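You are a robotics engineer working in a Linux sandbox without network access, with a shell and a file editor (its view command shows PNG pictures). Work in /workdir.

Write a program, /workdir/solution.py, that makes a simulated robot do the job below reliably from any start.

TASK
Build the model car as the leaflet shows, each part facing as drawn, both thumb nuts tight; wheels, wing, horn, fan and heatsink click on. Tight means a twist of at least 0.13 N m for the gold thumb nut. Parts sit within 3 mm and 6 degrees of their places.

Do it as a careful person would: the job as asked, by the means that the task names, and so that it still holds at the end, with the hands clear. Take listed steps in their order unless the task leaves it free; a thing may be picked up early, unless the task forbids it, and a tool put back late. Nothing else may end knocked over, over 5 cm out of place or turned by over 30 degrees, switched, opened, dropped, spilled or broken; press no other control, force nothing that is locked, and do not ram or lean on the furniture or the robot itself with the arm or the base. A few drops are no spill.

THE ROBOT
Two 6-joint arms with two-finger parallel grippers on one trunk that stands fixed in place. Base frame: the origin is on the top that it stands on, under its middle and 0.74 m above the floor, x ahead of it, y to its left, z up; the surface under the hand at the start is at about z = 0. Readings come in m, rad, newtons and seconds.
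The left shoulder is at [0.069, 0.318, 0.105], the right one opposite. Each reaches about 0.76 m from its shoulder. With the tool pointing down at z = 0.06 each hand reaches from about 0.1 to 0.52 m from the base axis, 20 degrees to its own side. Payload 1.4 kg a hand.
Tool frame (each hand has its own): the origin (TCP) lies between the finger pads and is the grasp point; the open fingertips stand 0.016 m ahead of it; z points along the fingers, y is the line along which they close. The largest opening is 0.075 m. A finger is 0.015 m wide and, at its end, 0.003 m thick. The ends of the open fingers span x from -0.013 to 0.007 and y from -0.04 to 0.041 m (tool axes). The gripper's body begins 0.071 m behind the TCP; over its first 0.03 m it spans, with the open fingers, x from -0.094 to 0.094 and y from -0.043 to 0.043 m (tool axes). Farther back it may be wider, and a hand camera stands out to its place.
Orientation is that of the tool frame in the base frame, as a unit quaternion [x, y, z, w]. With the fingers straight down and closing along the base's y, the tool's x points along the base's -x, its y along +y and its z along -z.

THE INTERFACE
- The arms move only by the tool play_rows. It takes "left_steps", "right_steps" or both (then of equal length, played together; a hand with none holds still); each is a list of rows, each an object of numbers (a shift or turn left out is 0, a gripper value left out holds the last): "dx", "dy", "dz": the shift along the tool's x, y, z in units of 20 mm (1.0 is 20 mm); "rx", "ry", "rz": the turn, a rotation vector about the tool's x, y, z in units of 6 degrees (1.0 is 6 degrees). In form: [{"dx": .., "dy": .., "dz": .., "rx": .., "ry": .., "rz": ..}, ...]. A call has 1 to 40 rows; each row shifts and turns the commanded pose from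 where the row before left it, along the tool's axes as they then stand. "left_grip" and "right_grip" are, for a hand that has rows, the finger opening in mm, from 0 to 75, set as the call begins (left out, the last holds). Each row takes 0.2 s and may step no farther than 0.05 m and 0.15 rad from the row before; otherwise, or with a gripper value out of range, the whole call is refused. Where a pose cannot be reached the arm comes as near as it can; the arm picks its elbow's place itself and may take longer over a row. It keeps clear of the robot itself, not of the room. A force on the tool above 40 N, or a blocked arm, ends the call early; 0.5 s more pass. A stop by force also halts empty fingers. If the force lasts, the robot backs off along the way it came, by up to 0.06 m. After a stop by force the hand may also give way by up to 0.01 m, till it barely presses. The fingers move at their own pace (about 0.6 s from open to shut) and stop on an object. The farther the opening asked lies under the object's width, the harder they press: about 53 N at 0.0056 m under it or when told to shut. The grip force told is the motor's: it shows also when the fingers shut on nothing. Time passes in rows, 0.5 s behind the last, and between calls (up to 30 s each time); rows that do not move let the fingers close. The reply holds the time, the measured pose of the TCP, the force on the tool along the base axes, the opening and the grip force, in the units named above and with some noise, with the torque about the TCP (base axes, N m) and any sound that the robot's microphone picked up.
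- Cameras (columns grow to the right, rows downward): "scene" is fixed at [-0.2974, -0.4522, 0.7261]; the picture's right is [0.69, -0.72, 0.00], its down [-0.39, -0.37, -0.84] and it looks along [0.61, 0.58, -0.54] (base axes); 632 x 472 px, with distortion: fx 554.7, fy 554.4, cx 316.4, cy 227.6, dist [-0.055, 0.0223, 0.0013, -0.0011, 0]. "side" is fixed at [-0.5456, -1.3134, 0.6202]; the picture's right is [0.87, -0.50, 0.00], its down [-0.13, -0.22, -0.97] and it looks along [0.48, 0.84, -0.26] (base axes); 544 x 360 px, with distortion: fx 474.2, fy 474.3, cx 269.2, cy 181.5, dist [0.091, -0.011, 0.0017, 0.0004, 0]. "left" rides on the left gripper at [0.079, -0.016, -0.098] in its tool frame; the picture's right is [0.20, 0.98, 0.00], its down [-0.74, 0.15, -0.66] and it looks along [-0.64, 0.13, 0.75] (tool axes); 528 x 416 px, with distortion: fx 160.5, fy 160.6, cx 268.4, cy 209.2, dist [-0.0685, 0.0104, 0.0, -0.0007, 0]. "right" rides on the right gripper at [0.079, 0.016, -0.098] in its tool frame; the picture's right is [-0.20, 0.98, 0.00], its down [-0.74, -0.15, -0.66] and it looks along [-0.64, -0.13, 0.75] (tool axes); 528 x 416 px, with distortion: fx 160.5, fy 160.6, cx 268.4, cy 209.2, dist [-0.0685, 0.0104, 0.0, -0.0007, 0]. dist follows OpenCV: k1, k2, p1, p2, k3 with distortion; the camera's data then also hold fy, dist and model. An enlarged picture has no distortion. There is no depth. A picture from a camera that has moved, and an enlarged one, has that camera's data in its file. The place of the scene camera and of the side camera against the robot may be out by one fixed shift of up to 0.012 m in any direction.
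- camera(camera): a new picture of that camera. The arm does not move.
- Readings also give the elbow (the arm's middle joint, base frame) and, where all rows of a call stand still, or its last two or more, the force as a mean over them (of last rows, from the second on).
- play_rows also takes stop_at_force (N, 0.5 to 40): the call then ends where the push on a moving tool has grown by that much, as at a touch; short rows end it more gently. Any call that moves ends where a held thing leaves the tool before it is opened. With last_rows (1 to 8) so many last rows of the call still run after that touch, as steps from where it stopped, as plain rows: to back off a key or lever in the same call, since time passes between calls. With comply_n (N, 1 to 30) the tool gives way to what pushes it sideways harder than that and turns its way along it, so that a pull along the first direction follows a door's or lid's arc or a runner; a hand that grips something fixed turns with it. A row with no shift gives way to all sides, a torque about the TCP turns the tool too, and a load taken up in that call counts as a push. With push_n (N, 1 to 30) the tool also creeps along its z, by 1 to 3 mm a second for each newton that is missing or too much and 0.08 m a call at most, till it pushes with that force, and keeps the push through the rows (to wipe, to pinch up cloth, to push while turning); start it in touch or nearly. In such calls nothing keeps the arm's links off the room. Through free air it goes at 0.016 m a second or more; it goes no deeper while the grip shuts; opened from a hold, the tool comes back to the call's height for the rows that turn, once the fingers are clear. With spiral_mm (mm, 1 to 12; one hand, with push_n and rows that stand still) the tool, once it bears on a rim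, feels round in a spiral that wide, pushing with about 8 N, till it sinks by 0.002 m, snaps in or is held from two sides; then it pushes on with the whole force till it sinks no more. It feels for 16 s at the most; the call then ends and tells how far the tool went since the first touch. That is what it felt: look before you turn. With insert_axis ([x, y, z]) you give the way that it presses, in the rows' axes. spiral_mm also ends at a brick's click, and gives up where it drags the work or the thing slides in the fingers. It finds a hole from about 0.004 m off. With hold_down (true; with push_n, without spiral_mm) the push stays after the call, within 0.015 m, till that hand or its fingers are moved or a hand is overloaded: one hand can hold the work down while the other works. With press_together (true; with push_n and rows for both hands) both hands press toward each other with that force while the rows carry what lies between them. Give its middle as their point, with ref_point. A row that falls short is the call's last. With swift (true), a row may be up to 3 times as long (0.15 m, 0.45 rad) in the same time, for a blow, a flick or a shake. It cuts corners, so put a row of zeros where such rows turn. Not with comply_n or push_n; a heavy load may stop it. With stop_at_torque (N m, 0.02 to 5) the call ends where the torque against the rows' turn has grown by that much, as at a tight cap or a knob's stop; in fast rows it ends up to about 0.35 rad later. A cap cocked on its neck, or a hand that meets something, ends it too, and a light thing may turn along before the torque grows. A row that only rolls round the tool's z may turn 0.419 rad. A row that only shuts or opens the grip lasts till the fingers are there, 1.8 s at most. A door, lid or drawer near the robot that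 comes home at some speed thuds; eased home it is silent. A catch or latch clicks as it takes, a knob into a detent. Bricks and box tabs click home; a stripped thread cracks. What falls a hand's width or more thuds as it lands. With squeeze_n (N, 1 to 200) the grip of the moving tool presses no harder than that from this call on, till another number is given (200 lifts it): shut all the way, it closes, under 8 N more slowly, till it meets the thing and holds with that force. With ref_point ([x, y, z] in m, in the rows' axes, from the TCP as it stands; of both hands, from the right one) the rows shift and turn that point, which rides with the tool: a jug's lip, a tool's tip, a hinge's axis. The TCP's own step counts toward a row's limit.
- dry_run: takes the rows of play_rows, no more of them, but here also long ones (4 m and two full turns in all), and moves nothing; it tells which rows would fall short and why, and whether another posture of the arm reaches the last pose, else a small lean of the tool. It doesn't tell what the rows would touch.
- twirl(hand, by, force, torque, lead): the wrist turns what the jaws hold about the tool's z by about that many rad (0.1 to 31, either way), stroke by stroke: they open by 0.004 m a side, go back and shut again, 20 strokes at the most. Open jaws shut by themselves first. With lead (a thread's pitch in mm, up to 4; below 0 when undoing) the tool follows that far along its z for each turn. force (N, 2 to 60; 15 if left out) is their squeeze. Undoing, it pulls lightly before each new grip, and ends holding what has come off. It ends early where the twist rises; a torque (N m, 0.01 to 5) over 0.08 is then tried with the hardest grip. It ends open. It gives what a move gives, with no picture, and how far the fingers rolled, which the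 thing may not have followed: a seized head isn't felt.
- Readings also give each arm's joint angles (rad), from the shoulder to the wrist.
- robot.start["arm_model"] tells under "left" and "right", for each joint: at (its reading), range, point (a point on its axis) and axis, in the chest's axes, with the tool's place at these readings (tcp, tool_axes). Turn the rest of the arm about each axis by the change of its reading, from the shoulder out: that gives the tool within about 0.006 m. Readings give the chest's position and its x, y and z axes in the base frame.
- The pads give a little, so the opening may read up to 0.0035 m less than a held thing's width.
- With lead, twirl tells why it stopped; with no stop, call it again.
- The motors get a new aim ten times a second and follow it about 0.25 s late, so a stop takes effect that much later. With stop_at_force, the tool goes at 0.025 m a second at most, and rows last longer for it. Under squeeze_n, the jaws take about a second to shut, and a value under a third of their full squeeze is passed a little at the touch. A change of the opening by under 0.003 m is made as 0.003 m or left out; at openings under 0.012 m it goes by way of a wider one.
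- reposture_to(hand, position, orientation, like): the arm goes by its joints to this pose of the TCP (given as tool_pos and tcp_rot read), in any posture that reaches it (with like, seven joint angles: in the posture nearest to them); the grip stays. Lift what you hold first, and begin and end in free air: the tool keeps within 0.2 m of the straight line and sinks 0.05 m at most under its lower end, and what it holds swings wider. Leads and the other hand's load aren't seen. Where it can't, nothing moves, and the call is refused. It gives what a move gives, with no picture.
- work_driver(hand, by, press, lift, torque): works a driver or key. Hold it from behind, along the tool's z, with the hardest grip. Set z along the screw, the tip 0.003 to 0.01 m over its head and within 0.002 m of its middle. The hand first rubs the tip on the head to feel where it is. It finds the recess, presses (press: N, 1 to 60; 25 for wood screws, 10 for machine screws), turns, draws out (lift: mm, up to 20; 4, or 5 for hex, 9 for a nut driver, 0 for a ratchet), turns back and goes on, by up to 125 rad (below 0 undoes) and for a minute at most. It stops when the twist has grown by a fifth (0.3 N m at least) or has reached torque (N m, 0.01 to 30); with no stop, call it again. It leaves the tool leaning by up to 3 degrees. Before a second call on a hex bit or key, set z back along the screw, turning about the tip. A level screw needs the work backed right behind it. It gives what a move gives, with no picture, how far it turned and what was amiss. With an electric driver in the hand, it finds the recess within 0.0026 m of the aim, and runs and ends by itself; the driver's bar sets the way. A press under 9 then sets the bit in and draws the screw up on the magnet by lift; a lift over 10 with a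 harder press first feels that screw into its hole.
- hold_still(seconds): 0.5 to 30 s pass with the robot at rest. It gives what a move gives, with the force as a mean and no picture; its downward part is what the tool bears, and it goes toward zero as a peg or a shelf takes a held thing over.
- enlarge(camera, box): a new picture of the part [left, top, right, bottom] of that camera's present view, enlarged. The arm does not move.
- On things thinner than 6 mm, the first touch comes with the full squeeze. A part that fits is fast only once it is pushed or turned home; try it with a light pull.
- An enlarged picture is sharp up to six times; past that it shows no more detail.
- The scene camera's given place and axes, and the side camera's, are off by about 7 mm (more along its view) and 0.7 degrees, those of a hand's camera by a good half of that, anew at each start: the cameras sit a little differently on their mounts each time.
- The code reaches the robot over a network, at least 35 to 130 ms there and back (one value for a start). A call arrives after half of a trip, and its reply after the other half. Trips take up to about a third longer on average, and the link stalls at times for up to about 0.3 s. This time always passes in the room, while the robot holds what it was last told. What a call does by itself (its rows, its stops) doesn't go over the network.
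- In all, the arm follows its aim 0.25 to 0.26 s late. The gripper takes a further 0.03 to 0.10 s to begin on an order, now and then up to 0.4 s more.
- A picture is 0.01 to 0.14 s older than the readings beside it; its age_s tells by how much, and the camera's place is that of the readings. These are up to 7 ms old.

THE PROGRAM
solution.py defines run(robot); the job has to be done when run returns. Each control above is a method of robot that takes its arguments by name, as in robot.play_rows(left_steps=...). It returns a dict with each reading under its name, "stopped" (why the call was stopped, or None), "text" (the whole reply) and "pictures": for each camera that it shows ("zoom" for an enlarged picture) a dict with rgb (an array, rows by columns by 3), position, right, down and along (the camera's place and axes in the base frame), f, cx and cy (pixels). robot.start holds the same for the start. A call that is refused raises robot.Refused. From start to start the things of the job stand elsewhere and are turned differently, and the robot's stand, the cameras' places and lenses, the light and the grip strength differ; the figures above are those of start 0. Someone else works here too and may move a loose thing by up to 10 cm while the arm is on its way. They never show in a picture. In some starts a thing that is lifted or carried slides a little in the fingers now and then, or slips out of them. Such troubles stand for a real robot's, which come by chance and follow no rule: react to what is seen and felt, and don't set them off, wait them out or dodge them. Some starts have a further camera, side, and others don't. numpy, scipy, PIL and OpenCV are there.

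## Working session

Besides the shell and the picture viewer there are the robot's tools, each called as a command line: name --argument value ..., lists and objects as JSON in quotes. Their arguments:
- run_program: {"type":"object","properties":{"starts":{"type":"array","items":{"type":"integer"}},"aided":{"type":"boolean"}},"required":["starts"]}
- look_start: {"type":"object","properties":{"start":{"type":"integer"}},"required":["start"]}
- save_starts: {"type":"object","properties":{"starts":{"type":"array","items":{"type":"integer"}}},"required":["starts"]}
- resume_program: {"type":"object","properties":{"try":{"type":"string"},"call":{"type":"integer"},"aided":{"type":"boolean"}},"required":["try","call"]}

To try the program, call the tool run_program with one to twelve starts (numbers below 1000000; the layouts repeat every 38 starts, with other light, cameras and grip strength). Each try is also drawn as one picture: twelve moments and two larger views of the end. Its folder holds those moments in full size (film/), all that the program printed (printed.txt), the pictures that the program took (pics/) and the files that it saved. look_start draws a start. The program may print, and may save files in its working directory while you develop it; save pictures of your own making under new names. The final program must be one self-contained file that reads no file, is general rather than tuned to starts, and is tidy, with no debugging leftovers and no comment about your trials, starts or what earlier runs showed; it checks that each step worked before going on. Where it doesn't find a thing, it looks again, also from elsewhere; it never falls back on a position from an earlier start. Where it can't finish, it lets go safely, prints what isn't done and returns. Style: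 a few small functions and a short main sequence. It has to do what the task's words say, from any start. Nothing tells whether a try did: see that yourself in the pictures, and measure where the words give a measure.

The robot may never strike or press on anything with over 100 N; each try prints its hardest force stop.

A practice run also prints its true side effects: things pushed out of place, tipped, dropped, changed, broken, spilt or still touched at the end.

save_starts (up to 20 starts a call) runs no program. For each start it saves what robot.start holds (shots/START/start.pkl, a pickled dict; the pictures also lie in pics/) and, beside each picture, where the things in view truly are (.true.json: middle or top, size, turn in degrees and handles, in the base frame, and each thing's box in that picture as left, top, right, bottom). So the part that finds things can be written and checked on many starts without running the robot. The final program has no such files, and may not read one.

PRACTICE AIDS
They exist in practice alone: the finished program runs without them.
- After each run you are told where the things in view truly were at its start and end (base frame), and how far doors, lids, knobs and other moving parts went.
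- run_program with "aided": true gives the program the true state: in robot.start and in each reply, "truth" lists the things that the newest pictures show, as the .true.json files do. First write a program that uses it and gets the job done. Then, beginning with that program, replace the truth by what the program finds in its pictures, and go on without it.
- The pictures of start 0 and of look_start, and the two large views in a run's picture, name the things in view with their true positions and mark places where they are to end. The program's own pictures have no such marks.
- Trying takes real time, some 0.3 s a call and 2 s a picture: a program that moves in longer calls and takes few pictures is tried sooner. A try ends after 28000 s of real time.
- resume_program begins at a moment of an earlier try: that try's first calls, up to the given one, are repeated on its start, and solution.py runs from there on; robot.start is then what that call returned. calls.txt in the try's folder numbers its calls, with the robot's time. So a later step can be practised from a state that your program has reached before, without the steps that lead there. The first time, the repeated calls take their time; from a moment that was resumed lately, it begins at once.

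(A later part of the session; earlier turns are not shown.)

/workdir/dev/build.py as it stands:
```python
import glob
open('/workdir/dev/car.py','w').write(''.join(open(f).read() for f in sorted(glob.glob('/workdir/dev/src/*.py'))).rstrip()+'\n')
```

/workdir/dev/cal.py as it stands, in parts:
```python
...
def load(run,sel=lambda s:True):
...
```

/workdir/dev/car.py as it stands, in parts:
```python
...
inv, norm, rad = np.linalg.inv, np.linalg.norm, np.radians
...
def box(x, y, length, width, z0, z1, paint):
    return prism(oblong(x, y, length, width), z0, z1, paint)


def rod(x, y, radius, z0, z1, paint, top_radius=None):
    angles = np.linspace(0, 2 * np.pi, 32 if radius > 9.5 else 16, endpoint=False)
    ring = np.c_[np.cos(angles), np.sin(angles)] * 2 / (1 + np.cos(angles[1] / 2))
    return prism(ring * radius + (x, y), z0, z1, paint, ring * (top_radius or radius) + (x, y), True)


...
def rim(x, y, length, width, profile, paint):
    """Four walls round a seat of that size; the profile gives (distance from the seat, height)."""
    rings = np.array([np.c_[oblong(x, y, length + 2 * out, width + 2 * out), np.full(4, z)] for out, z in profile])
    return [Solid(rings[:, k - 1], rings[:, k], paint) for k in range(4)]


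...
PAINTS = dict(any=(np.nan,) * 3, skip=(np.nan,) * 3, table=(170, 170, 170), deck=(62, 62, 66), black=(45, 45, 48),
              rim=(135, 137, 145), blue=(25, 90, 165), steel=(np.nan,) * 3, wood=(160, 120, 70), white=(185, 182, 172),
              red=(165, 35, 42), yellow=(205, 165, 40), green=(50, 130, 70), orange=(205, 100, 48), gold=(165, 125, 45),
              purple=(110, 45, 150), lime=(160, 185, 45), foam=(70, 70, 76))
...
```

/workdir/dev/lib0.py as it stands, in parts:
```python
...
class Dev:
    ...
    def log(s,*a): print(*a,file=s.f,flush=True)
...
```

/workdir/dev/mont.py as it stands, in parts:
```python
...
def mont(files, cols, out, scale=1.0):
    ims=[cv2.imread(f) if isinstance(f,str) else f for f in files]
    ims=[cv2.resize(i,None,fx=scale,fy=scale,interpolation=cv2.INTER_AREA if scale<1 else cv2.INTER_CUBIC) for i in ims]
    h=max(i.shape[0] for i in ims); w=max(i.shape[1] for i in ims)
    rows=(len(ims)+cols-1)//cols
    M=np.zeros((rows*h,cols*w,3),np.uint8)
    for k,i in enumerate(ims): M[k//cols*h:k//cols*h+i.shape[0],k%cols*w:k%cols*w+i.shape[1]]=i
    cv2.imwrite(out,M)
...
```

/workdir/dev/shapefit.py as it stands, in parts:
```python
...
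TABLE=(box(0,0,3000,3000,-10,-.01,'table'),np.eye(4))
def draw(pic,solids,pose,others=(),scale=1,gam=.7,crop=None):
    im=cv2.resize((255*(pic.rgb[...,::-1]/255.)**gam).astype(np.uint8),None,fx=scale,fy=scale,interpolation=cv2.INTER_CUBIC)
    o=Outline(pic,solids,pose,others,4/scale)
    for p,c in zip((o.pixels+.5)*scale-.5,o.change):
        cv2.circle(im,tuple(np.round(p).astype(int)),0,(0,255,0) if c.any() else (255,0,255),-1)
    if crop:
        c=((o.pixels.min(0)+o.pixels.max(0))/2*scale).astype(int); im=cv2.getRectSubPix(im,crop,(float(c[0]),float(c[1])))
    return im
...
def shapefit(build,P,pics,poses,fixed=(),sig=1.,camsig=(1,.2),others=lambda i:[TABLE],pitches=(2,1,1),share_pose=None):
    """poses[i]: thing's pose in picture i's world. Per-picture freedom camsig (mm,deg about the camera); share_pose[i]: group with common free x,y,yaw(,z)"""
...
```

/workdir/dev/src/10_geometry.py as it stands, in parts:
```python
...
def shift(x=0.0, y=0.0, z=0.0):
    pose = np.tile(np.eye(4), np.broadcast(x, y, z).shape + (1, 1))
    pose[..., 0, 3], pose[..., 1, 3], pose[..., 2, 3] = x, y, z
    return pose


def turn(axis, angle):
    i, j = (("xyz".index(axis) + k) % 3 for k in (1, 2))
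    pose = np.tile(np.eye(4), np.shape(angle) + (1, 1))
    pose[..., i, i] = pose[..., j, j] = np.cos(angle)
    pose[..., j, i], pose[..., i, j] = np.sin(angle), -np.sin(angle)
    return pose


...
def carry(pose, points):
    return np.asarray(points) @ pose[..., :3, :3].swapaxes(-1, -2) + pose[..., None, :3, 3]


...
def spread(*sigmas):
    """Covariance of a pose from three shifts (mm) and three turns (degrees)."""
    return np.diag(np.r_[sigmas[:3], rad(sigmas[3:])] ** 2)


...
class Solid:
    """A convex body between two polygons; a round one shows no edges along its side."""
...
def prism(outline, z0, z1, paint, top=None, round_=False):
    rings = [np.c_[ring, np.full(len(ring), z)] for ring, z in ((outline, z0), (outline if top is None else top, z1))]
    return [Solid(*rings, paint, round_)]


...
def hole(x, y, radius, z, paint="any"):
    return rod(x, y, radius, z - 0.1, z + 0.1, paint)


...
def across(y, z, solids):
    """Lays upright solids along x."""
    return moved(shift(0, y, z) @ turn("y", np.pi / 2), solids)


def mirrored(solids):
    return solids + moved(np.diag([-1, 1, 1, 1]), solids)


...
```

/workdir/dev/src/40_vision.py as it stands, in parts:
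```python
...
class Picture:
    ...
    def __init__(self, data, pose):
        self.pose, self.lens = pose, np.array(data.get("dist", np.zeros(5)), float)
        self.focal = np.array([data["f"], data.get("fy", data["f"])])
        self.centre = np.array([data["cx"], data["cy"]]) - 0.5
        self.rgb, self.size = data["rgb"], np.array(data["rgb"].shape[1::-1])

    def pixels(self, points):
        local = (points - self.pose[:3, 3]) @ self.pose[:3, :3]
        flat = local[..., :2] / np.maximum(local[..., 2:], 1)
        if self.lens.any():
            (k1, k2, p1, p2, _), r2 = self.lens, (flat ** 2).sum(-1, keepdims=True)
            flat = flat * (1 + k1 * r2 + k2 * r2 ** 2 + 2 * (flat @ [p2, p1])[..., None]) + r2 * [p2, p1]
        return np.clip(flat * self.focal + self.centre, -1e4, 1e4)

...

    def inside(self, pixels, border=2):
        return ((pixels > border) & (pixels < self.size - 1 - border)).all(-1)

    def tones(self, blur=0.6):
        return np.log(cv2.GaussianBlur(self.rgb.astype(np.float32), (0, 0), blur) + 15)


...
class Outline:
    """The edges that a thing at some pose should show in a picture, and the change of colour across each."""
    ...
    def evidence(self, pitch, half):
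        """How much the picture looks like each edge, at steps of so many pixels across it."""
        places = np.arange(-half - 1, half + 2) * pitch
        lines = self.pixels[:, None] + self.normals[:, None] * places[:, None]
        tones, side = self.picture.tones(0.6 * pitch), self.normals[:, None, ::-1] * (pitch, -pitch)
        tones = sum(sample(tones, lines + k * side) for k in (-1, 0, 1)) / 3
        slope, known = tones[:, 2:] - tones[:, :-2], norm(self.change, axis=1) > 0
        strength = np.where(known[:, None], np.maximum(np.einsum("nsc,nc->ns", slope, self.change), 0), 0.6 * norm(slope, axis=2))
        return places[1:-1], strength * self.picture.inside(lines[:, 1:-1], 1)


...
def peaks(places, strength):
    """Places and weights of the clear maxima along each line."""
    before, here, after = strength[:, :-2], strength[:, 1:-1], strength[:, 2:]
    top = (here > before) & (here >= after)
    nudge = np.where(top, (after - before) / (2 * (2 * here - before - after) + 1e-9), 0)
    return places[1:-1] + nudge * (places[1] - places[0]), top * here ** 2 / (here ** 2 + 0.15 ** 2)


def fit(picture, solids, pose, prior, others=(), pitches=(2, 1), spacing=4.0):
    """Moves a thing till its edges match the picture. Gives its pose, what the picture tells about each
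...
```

run_program --starts '[1,9]'

```text
start 1: the program ran to its end; ended at 280 s after 212 calls; force stops 0; side effects: none; picture: runs/011_start1/film.png
truly, at the start (base frame, m): car motor middle [0.208, -0.336, 0.022], turned -119.0 degrees; steering servo middle [0.259, 0.186, 0.017], turned 25.0 degrees; yellow receiver middle [0.183, 0.033, 0.009], turned 114.0 degrees; green speed controller middle [0.3, 0.25, 0.012], turned -128.0 degrees; hardcase battery middle [0.228, -0.127, 0.012], turned -153.0 degrees; battery strap middle [0.245, 0.03, 0.012], turned -90.0 degrees; front bumper middle [0.555, 0.418, 0.008], turned -162.0 degrees; body post middle [0.475, 0.39, 0.04], turned -90.0 degrees; body post middle [0.475, 0.34, 0.04], turned -90.0 degrees; aerial tube middle [0.474, 0.287, 0.061], turned -90.0 degrees; motor heatsink middle [0.278, -0.218, 0.009], turned 143.0 degrees; steering horn middle [0.219, 0.317, 0.006], turned -121.0 degrees; cooling fan middle [0.257, 0.426, 0.006], turned 78.0 degrees; gold thumb nut middle [0.401, 0.368, 0.007], turned -107.0 degrees; gold thumb nut middle [0.324, 0.46, 0.007], turned 168.0 degrees; rear wing middle [0.366, -0.295, 0.011], turned 6.0 degrees
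truly, at the end (base frame, m): car motor middle [0.208, -0.336, 0.022], turned -119.0 degrees; steering servo middle [0.259, 0.186, 0.017], turned 25.0 degrees; yellow receiver middle [0.183, 0.033, 0.009], turned 114.0 degrees; green speed controller middle [0.3, 0.25, 0.012], turned -128.0 degrees; hardcase battery middle [0.228, -0.127, 0.012], turned -153.0 degrees; battery strap middle [0.245, 0.03, 0.012], turned -90.0 degrees; front bumper middle [0.555, 0.418, 0.008], turned -162.0 degrees; body post middle [0.475, 0.39, 0.04], turned -90.0 degrees; body post middle [0.475, 0.34, 0.04], turned -90.0 degrees; aerial tube middle [0.474, 0.287, 0.061], turned -90.0 degrees; motor heatsink middle [0.278, -0.218, 0.009], turned 143.0 degrees; steering horn middle [0.219, 0.317, 0.006], turned -121.0 degrees; cooling fan middle [0.257, 0.426, 0.006], turned 78.0 degrees; gold thumb nut middle [0.401, 0.368, 0.007], turned -107.0 degrees; gold thumb nut middle [0.324, 0.46, 0.007], turned 168.0 degrees; rear wing middle [0.366, -0.295, 0.011], turned 6.0 degrees

start 9: the program ran to its end; ended at 278 s after 212 calls; force stops 0; side effects: none; picture: runs/011_start9/film.png
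truly, at the start (base frame, m): car motor middle [0.284, -0.12, 0.022], turned 75.0 degrees; steering servo middle [0.284, 0.429, 0.017], turned 173.0 degrees; yellow receiver middle [0.505, 0.728, 0.009], turned 6.0 degrees; green speed controller middle [0.314, 0.53, 0.012], turned -33.0 degrees; hardcase battery middle [0.128, 0.099, 0.012], turned -69.0 degrees; battery strap middle [0.245, 0.28, 0.012], turned -90.0 degrees; front bumper middle [0.577, 0.572, 0.008], turned 180.0 degrees; body post middle [0.475, 0.64, 0.04], turned -90.0 degrees; body post middle [0.475, 0.59, 0.04], turned -90.0 degrees; aerial tube middle [0.474, 0.537, 0.061], turned -90.0 degrees; motor heatsink middle [0.387, -0.13, 0.009], turned -29.0 degrees; steering horn middle [0.392, 0.663, 0.006], turned -165.0 degrees; cooling fan middle [0.243, 0.732, 0.006], turned 110.0 degrees; gold thumb nut middle [0.415, 0.524, 0.007], turned 6.0 degrees; gold thumb nut middle [0.335, 0.464, 0.007], turned -76.0 degrees; rear wing middle [0.353, 0.047, 0.011], turned 172.0 degrees
truly, at the end (base frame, m): car motor middle [0.284, -0.12, 0.022], turned 75.0 degrees; steering servo middle [0.284, 0.429, 0.017], turned 173.0 degrees; yellow receiver middle [0.505, 0.728, 0.009], turned 6.0 degrees; green speed controller middle [0.314, 0.53, 0.012], turned -33.0 degrees; hardcase battery middle [0.128, 0.099, 0.012], turned -69.0 degrees; battery strap middle [0.245, 0.28, 0.012], turned -90.0 degrees; front bumper middle [0.577, 0.572, 0.008], turned 180.0 degrees; body post middle [0.475, 0.64, 0.04], turned -90.0 degrees; body post middle [0.475, 0.59, 0.04], turned -90.0 degrees; aerial tube middle [0.474, 0.537, 0.061], turned -90.0 degrees; motor heatsink middle [0.387, -0.13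, 0.009], turned -29.0 degrees; steering horn middle [0.392, 0.663, 0.006], turned -165.0 degrees; cooling fan middle [0.243, 0.732, 0.006], turned 110.0 degrees; gold thumb nut middle [0.415, 0.524, 0.007], turned 6.0 degrees; gold thumb nut middle [0.335, 0.464, 0.007], turned -76.0 degrees; rear wing middle [0.353, 0.047, 0.011], turned 172.0 degrees
```

```bash
cd /workdir; python3 - <<'E'
import pickle,numpy as np,glob
np.set_printoptions(precision=2,suppress=True,linewidth=170)
o=sum([pickle.load(open(f,'rb')) for f in glob.glob('runs/011_*/band.pkl')],[])
for m in range(7):
    E=np.array([x[1] for x in o if x[0]==m]); n=np.linalg.norm
    print(m,'xy',np.sqrt((n(E[...,:2],axis=-1)**2).mean(0)),'z',np.sqrt((E[...,2]**2).mean(0)),'ang',np.sqrt((n(E[...,3:],axis=-1)**2).mean(0)),'t',np.mean([x[2] for x in o if x[0]==m]).round(1))
for m in (1,2): print([x[1] for x in o if x[0]==m][0])
E
```

```text
0 xy [1.72 1.74 1.7  1.69 1.67 1.67] z [0.8  0.88 0.89 0.89 0.87 0.88] ang [0.45 0.48 0.47 0.48 0.48 0.46] t 4.0
1 xy [1.36 1.37 1.36 1.37 1.38 1.38] z [1.24 1.25 1.22 1.19 1.18 1.14] ang [0.42 0.47 0.44 0.44 0.43 0.43] t 11.1
2 xy [1.43 0.82 0.88 0.52 0.55 0.57] z [0.41 0.82 0.73 0.47 0.83 1.09] ang [0.58 0.27 0.31 0.25 0.25 0.27] t 4.1
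3 xy [1.17 0.77 0.59 0.72 0.68 0.5 ] z [1.   0.93 0.68 0.66 0.65 0.54] ang [0.42 0.28 0.28 0.22 0.26 0.24] t 4.0
4 xy [1.6  0.94 0.67 0.72 0.72 0.59] z [0.76 0.49 0.35 0.42 0.72 0.38] ang [0.44 0.44 0.42 0.41 0.38 0.38] t 6.0
5 xy [1.85 1.03 0.9  0.94 0.93 1.09] z [1.25 0.58 0.58 0.36 0.59 0.56] ang [0.57 0.33 0.3  0.28 0.3  0.24] t 12.1
6 xy [1.77 1.22 1.1  0.96 0.51 0.63] z [0.94 0.83 0.79 0.57 0.55 0.98] ang [0.49 0.4  0.21 0.24 0.17 0.19] t 6.0
[[ 0.98  0.01  0.24  0.24 -0.13  0.12]
 [ 1.38  0.11  0.54  0.33 -0.12  0.25]
 [ 1.38  0.21  0.64  0.33 -0.12  0.25]
 [ 1.48  0.21  0.64  0.33 -0.12  0.25]
 [ 1.48  0.31  0.74  0.33 -0.12  0.25]
 [ 1.48  0.31  0.74  0.33 -0.12  0.25]]
[[ 2.15 -0.74  0.14 -0.09  0.3  -0.57]
 [-0.45 -0.44 -0.56 -0.19  0.13  0.14]
 [-0.85 -0.14 -0.36 -0.08  0.04  0.27]
 [-0.35  0.26  0.04 -0.01 -0.18  0.15]
 [-0.25 -0.24  0.04 -0.01 -0.18  0.15]
 [ 0.35  1.06  0.14  0.01 -0.18  0.04]]
```

```bash
cd /workdir; export OMP_NUM_THREADS=1 OPENBLAS_NUM_THREADS=1
python3 - <<'E'
s=open('dev/src/40_vision.py').read()
s=s.rstrip()+'''


def search(picture, solids, poses, radius, others=()):
    """Slides a thing level, by up to that radius, from each of these poses to where its edges match best."""
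    corners = np.concatenate([solid.corners for solid in solids])
    eye, middle = picture.pose[:3, 3], corners.mean(0)
    scale = picture.focal[0] / ((carry(poses[0], [middle])[0] - eye) @ picture.pose[:3, 2])
    pitch = max(1.0, scale * max(radius / 12, np.sort(np.ptp(corners, axis=0))[1] / 25))
    tones = cv2.resize(picture.tones(0.7 * pitch), None, fx=1 / pitch, fy=1 / pitch, interpolation=cv2.INTER_AREA)
    slopes = np.pad(np.gradient(2 * tones, axis=(1, 0)), ((0, 0), (16, 16), (16, 16), (0, 0)))
    half = min(14, int(radius * scale / pitch) + 1)
    steps = np.array(list(itertools.product(range(-half, half + 1), repeat=2)))
    found = []
    for pose in poses:
        outline = Outline(picture, solids, pose, others, 2.5 * pitch)
        if len(outline.local) >= 12:
            u, v = ((outline.pixels[:, None] + 0.5) // pitch + steps + 16).astype(int).transpose(2, 0, 1)
            slope = slopes[0, v, u] * outline.normals[:, :1, None] + slopes[1, v, u] * outline.normals[:, 1:, None]
            scores = clearness(outline.strength(slope)).mean(0)
            point = carry(pose, [middle])
            there = picture.on_level(picture.pixels(point) + pitch * steps[scores.argmax()], point[0, 2])
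            found.append((scores.max(), shift(*(there - point)[0]) @ pose))
    return sorted(found, key=lambda entry: -entry[0])


'''
s=s.replace('''    def inside(self''','''    def on_level(self, pixels, height):
        rays = self.rays(pixels)
        return self.pose[:3, 3] + rays * (height - self.pose[2, 3]) / np.minimum(rays[:, 2:], -1e-3)

    def inside(self''')
s=s.replace('''        slope, known = tones[:, 2:] - tones[:, :-2], norm(self.change, axis=1) > 0
        strength = np.where(known[:, None], np.maximum(np.einsum("nsc,nc->ns", slope, self.change), 0), 0.6 * norm(slope, axis=2))
        return places[1:-1], strength * self.picture.inside(lines[:, 1:-1], 1)
''','''        return places[1:-1], self.strength(tones[:, 2:] - tones[:, :-2]) * self.picture.inside(lines[:, 1:-1], 1)

    def strength(self, slope):
        expected = np.maximum(np.einsum("nsc,nc->ns", slope, self.change), 0)
        return np.where(self.change.any(1)[:, None], expected, 0.6 * norm(slope, axis=2))


def clearness(strength):
    return strength ** 2 / (strength ** 2 + 0.15 ** 2)
''')
s=s.replace("top * here ** 2 / (here ** 2 + 0.15 ** 2)","top * clearness(here)")
s=s.replace('''        return np.log(cv2.GaussianBlur(self.rgb.astype(np.float32), (0, 0), blur) + 15)''','''        if self.blurred[0] != blur:
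            self.blurred = blur, np.log(cv2.GaussianBlur(self.rgb.astype(np.float32), (0, 0), blur) + 15)
        return self.blurred[1]''')
s=s.replace('''        self.rgb, self.size = data["rgb"], np.array(data["rgb"].shape[1::-1])''','''        self.rgb, self.size, self.blurred = data["rgb"], np.array(data["rgb"].shape[1::-1]), (None, None)''')
open('dev/src/40_vision.py','w').write(s)
E
python3 dev/build.py
cat > dev/fit_parts.py <<'E'
from cal import *
import json,os
def servo(h=28,b0=10,b1=19,sy=10,sr=3,w=20,l=40): return box(0,0,w,l,0,b0,'black')+box(0,0,w,l,b0,b1,'red')+box(0,0,w,l,b1,h,'black')+rod(0,sy,sr,h,34,'gold')
def receiver(w=26,l=36,h=17): return box(0,0,w,l,0,h,'yellow')
def esc(w=34,l=40,h=20,s=29,wall=2,h1=2,y=0): return box(0,0,w,l,0,h,'green')+rim(0,y,s,s,[(0,h),(0,h+h1),(wall,24),(wall,h)],'green')
def battery(w=46,l=94,h=24,lw=40,ll=88): return box(0,0,w,l,0,h,'orange')+box(0,0,lw,ll,h,h+.1,'label')
def motor(fx=0,fh=12,r=18,z=26,x0=-25,x1=23,cr=16,x2=26,p0=-42,p1=-35,pr=7.5,fl=40,fw=30): return box(fx,0,fl,fw,0,fh,'black')+across(0,z,rod(0,0,r,x0,x1,'steel')+rod(0,0,cr,x1,x2,'black')+rod(0,0,1.5,p1,x0,'steel')+rod(0,0,pr,p0,p1,'gold'))
def fan(w=28,h=12,c=1.5,r=12.5,hr=4.5):
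    a=w/2; return prism(np.array([(-a+c,-a),(a-c,-a),(a,-a+c),(a,a-c),(a-c,a),(-a+c,a),(-a,a-c),(-a,-a+c)]),0,h,'black')+hole(0,0,r,h)
def horn(r=8,h=11,hr=3.5,a0=7,a1=10.5,w0=4.5,w1=2.8,l=24): return rod(0,0,r,0,h,'purple')+hole(0,0,hr,h)+prism(np.array([(-l,-w1),(-6,-w0),(-6,w0),(-l,w1)]),a0,a1,'purple')
def heatsink(l=30,p=3.8,t=1.2,h=17,R=19.5,zc=-10.5,w=30):
    s=[]
    for k in range(8): y=(k-3.5)*p; s+=box(0,y,l,t,max(0,zc+np.sqrt(R*R-y*y)-1),h,'blue')
    ys=np.array([-1,-.5,0,.5,1])*w/2; zs=zc+np.sqrt(R*R-ys*ys)
    for k in range(4): s+=[Solid(*[np.array([(x,ys[k],zs[k]-1.8),(x,ys[k+1],zs[k+1]-1.8),(x,ys[k+1],zs[k+1]),(x,ys[k],zs[k])]) for x in (-l/2,l/2)],'blue')]
    return s
def bumper(h=15,y0=-18,w=62,y1=4,y2=25,xa=41,ya=16,xb=21,yb=22.8,hr=7.7,hx=30): return prism(np.array([(-w,y0),(w,y0),(w,y1),(xa,ya),(xb,yb),(0,y2),(-xb,yb),(-xa,ya),(-w,y1)]),0,h,'foam')+mirrored(hole(hx,0,hr,h))
def strap(r=8.5,l=60.5,hy=59,hr=3.3,h=4,bz=-10,bw=26,bl=118,cy=38,cw=8,cl=26,b1=-7):
    a=np.linspace(0,np.pi,7); e=np.c_[r*np.cos(a),l+r*np.sin(a)]
    return prism(np.r_[e,-e],0,h,'red')+hole(0,hy,hr,h)+hole(0,-hy,hr,h)+box(0,0,bw,bl,bz,b1,'wood')+box(0,cy,cl,cw,b1,0,'white')+box(0,-cy,cl,cw,b1,0,'white')
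def nut(r=11,h=14,hr=3): return rod(0,0,r,0,h,'gold')+hole(0,0,hr,h)
def wing(w=70,t=2.5,p0=0,p1=3,y0=-22,y1=22,lh=19,lt=2.5,hr=3.3,hx=25,e0=-25,e1=24,eh=22,ef=10,em=-5,ly=-22):
    end=[Solid(*[np.array([(x,e0,0),(x,e1,0),(x,e1,ef),(x,em,eh),(x,e0,eh)]) for x in (w,w+t)],'lime')]
    lip=[Solid(*[np.array([(x,y0,p1),(x,y0+lt,p1),(x,ly+lt,lh),(x,ly,lh)]) for x in (-w,w)],'lime')]
    return prism(np.array([(-w,y0),(w,y0),(w,y1),(-w,y1)]),p0,p1,'lime')+mirrored(end+hole(hx,0,hr,p1))+lip
def post(r=3.5,c0=48,c1=51,cr=6.5,h=70,sr=8,sz=12,hr=5): return rod(0,0,r,sz,h,'blue')+rod(0,0,cr,c0,c1,'blue')+rod(0,0,sr,0,sz,'wood')+hole(0,0,hr,sz)
def aerial(r=2.5,c0=106,cr=3,h=112,sr=7,sz=12,hr=4): return rod(0,0,r,sz,c0,'orange')+rod(0,0,cr,c0,h,'black')+rod(0,0,sr,0,sz,'wood')+hole(0,0,hr,sz)
SPEC=dict(servo=('009_start11',range(0,5),'servo'),receiver=('009_start11',range(5,10),'receiver'),esc=('009_start11',range(10,15),'speed'),strap=('009_start11',range(15,20),'strap'),bumper=('009_start11',range(20,25),'bumper'),
 post=('009_start11',range(25,30),'post'),aerial=('009_start11',range(35,40),'aerial'),horn=('009_start11',range(40,45),'horn'),nut=('009_start11',range(45,50),'nut'),fan=('006_start0',range(20,24),'fan'),
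 motor=('006_start25',range(0,4),'motor'),battery=('006_start25',range(8,12),'battery'),heatsink=('006_start25',range(20,24),'heatsink'),wing=('006_start25',range(32,36),'wing'))
car.PAINTS.update(label=(60,55,55))
if __name__=='__main__':
    import inspect,time
    L=json.load(open('dev/layouts.json')); ims=[]
    for name in sys.argv[1].split(','):
        run,idx,word=SPEC[name]; pics=load(run); pics=[pics[i] for i in idx]; build=globals()[name]
        P={k:v.default for k,v in inspect.signature(build).parameters.items()}; S=build(**P)
        t=[t for t in L[run.split('start')[1]] if word in t['name']]
        c=np.array(pics[0].tag[1] if isinstance(pics[0].tag,tuple) else t[0]['centre'])*1000-[390,230,0]
        z=dict(strap=10,post=5,aerial=5).get(name,0); co=np.concatenate([s.corners for s in S]); mid=(co.min(0)+co.max(0))/2*[1,1,0]
        t0=time.time(); hy=[shift(c[0],c[1],z)@turn('z',a)@shift(*-mid) for a in rad(np.arange(0,360,10))]
        res=[search(p,S,hy,8,[TABLE]) for p in pics]; t0=(time.time()-t0)/len(pics)
        best=max(((np.mean([fit(p,S,r[k][1],spread(3,3,1,1,1,6),[TABLE],(3,2))[2] for p in pics]),r[k][1]) for r in res[:3] for k in range(2)),key=lambda e:e[0])
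        print(name,round(best[0],2),'search s',round(t0,2),end=' ')
        P,poses=shapefit(build,P,pics,[best[1]]*len(pics),sig=.7,camsig=(.3,.1),pitches=(5,4,3,2,1.5,1.5),share_pose=[0]*len(pics))
        print('   at',poses[0][:3,3].round(1),'truth',c)
        for i in (0,2): ims.append(cv2.resize(draw(pics[i],build(**P),poses[i],[TABLE],1),(500,394),interpolation=cv2.INTER_AREA))
    mont(ims,4,'pics/m.png')
E
python3 dev/fit_parts.py servo,receiver,esc,strap,bumper,post,aerial,horn
```

```text
servo 0.57 search s 0.12 h=27.95 b0=8.65 b1=20.16 sy=10.20 sr=3.02 w=19.94 l=40.35 | share 0.61
   at [-210.7  137.    -0.5] truth [-209.  135.   17.]
receiver 0.79 search s 0.1 w=25.60 l=35.88 h=16.36 | share 0.58
   at [-286.7  245.     2.1] truth [-285.  242.    9.]
esc 0.58 search s 0.12 w=34.37 l=37.65 h=23.33 s=29.20~0.6 wall=1.94~0.3 h1=2.19~0.6 y=-0.44~0.3 | share 0.48
   at [-62.4 273.6   0.6] truth [-62. 270.  12.]
strap 0.68 search s 0.34 r=8.62 l=61.41~0.2 hy=59.78~0.2 hr=2.78 h=4.07~0.2 bz=-10.00~0.7 bw=28.15~0.2 bl=120.96~0.4 cy=35.57 cw=7.98~0.2 cl=27.00~0.3 b1=-8.61~0.2 | share 0.67
   at [-146.    -0.7    9.3] truth [-145.    0.   12.]
bumper 0.68 search s 0.08 h=14.64~0.2 y0=-18.77 w=63.31~0.2 y1=6.32~0.2 y2=26.26~0.2 xa=41.74~0.4 ya=17.74~0.2 xb=21.04~0.5 yb=24.09~0.2 hr=7.52 hx=30.42 | share 0.65
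   at [ 12.6 255.5   0.3] truth [  8. 253.   8.]
post 0.6 search s 0.36 r=3.46 c0=46.94~0.3 c1=49.48~0.3 cr=6.46 h=69.59~0.3 sr=8.07 sz=15.75~0.3 hr=4.42 | share 0.52
   at [ 85.4 362.8   4.8] truth [ 85. 360.  40.]
aerial 0.62 search s 0.43 r=2.20 c0=104.58~0.4 cr=3.10 h=110.75~0.4 sr=7.60~0.2 sz=15.06~0.4 hr=2.63~0.2 | share 0.54
   at [ 84.7 261.5   5.5] truth [ 84. 257.  61.]
horn 0.71 search s 0.26 r=8.02 h=10.13 hr=3.41 a0=7.15~0.2 a1=10.69 w0=4.38 w1=2.43 l=23.94 | share 0.58
   at [-183.9  364.2    1.4] truth [-186.  369.    6.]
```

View /workdir/pics/m.png

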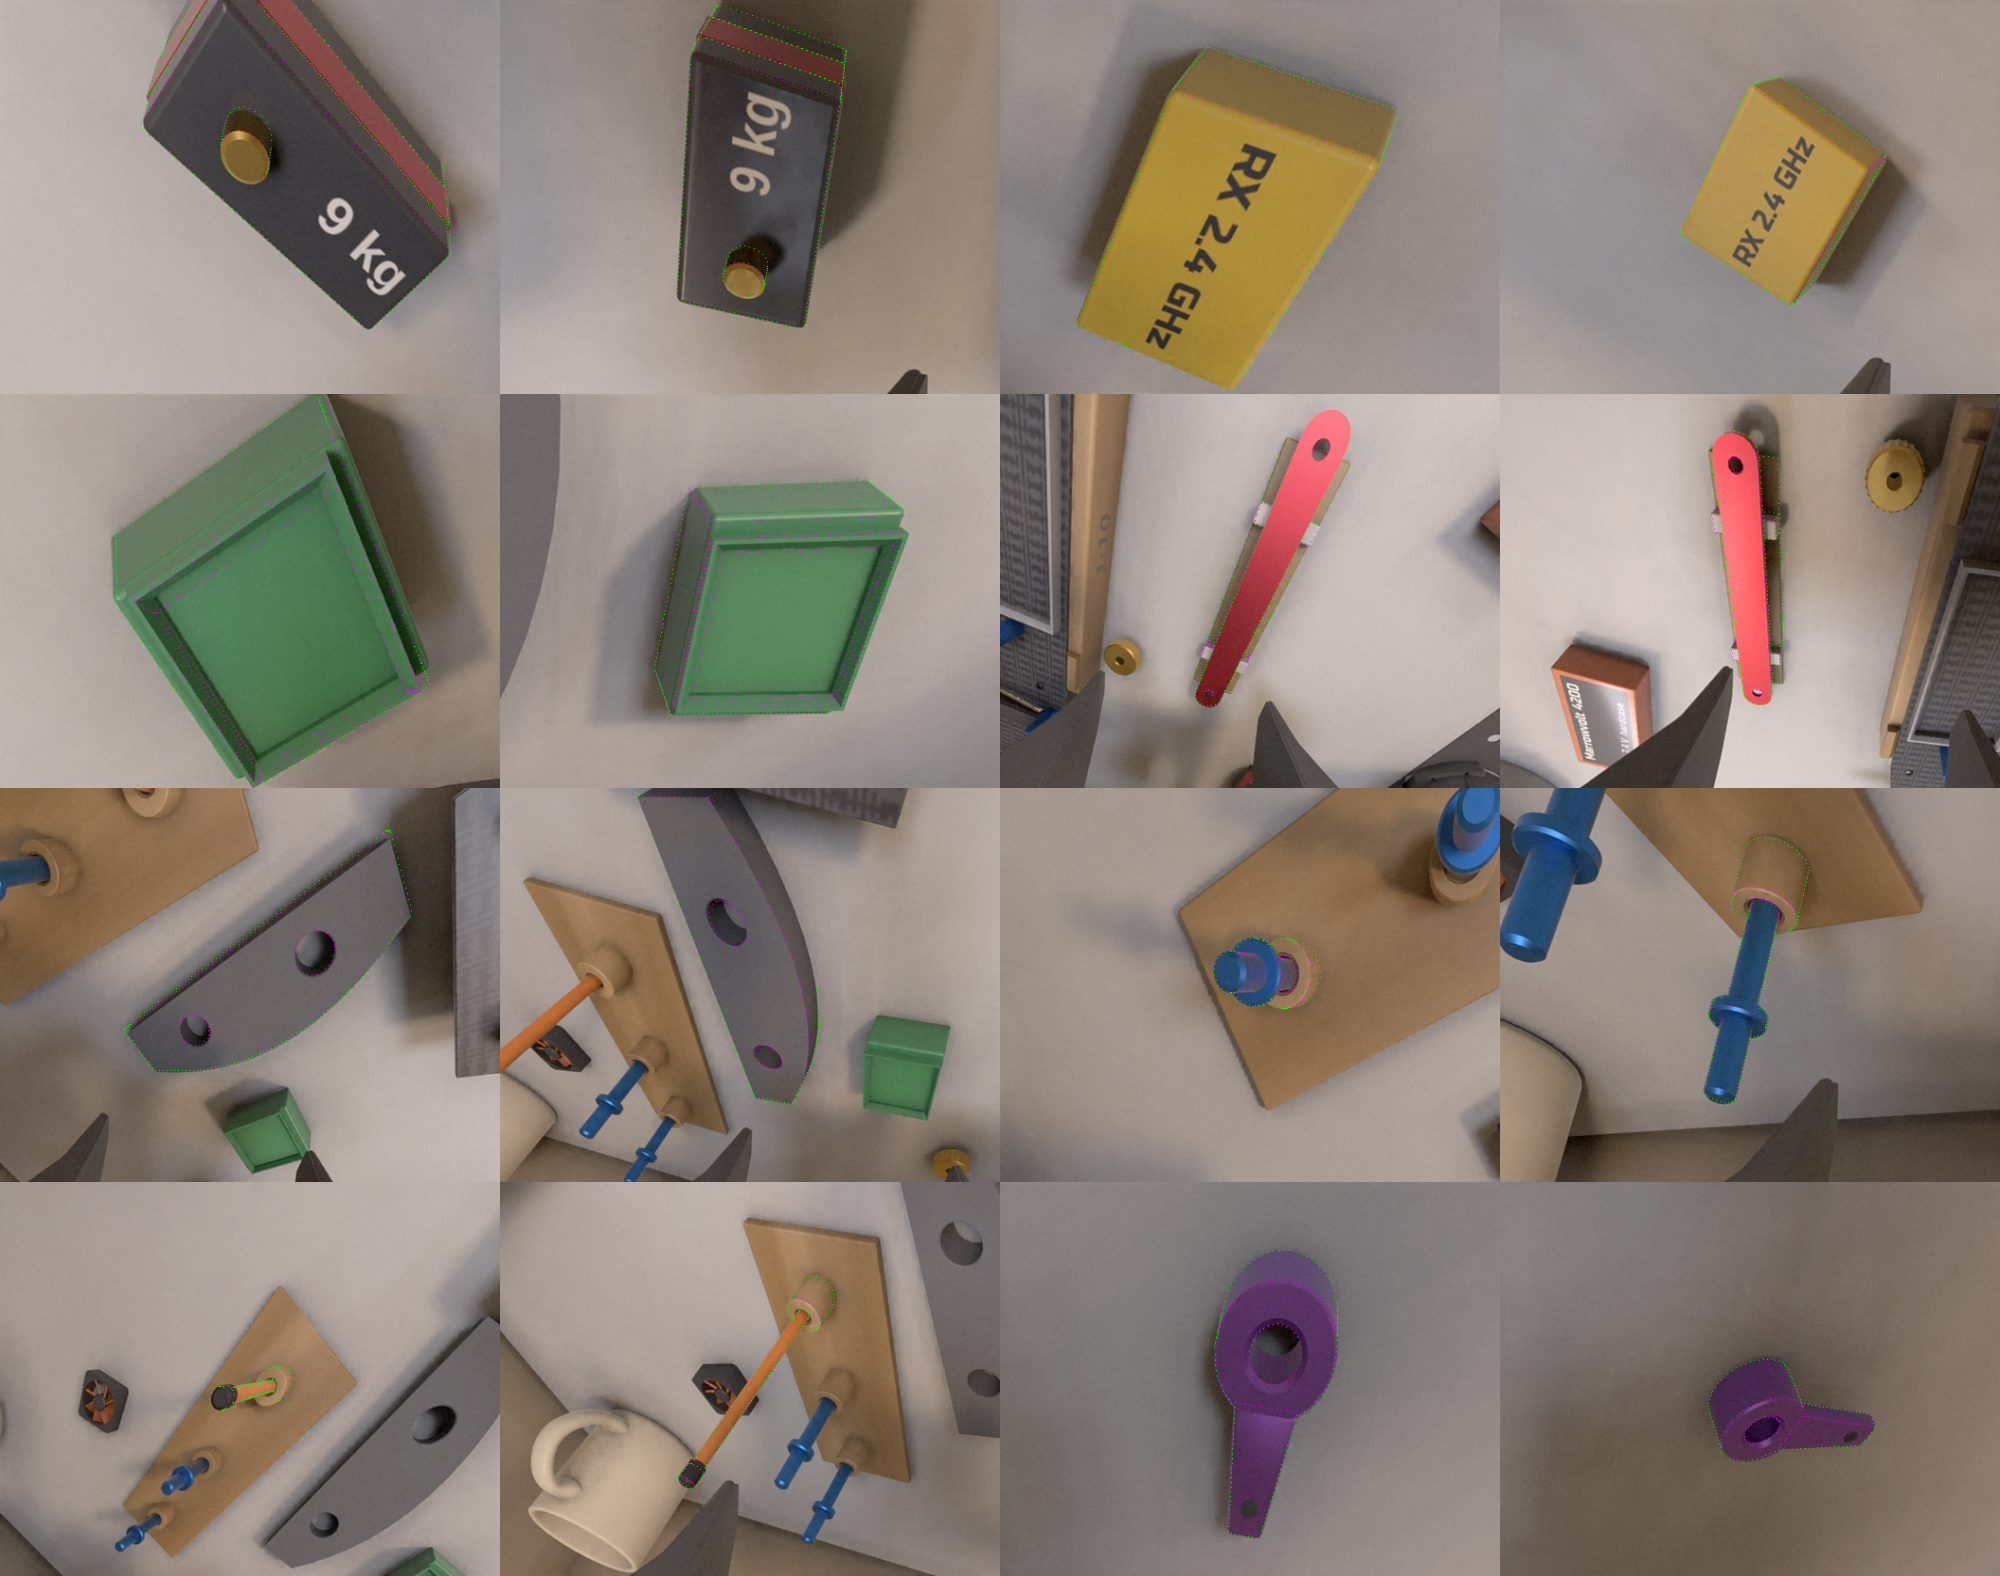

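```bash
cd /workdir; export OMP_NUM_THREADS=1 OPENBLAS_NUM_THREADS=1; sed -i "s/P,poses=shapefit(build,P,pics,\[best\[1\]\]\*len(pics),sig=.7/P,poses=shapefit(build,P,pics,[best[1]]*len(pics),fixed=dict(esc=('w','l','h','y')).get(name,()),sig=.7/" dev/fit_parts.py; python3 dev/fit_parts.py esc,nut,fan,motor,battery,heatsink,wing
```

```text
esc 0.58 search s 0.16 s=33.72 wall=0.21 h1=1.98~0.5 | share 0.39
   at [-62.3 273.2  -0. ] truth [-62. 270.  12.]
nut 0.74 search s 0.14 r=11.27 h=9.21 hr=3.01 | share 0.49
   at [-109.4  337.7    4.5] truth [-109.  334.    7.]
fan 0.72 search s 0.11 w=28.22 h=11.88~0.2 c=2.00 r=12.46 hr=4.50~0.7 | share 0.68
   at [153.9 337.    2.3] truth [153. 333.   6.]
motor 0.49 search s 0.08 fx=-1.16~0.3 fh=14.05~0.3 r=18.16 z=25.36~0.4 x0=-26.45~0.3 x1=24.98~0.3 cr=16.10 x2=27.91~0.3 p0=-42.57~0.3 p1=-35.72~0.3 pr=8.18 fl=39.61~0.2 fw=28.97~0.5 | share 0.56
   at [-283.6 -234.     0.6] truth [-287. -228.   22.]
battery 0.64 search s 0.09 w=45.64 l=94.78~0.2 h=23.93~0.7 lw=36.96 ll=87.26~0.2 | share 0.77
   at [-222.6 -102.8   -1.1] truth [-219. -103.   12.]
heatsink 0.68 search s 0.25 l=30.08 p=3.66 t=1.76 h=17.99~0.6 R=19.38~0.4 zc=-11.56~0.6 w=30.21~0.6 | share 0.31
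   at [-123.3 -135.6   -1.3] truth [-120. -134.    9.]
wing 0.56 search s 0.11 w=67.30~0.2 t=0.03 p0=1.37~0.4 p1=6.04~0.6 y0=-18.94~0.5 y1=21.16~0.4 lh=16.20~0.4 lt=1.73 hr=3.30~0.7 hx=25.00~0.7 e0=-24.89~0.4 e1=21.48~0.4 eh=21.95~0.4 ef=8.91~0.5 em=-3.35~0.5 ly=-23.49~0.3 | share 0.59
   at [-260.  -345.8   14.8] truth [-265. -349.   11.]
```

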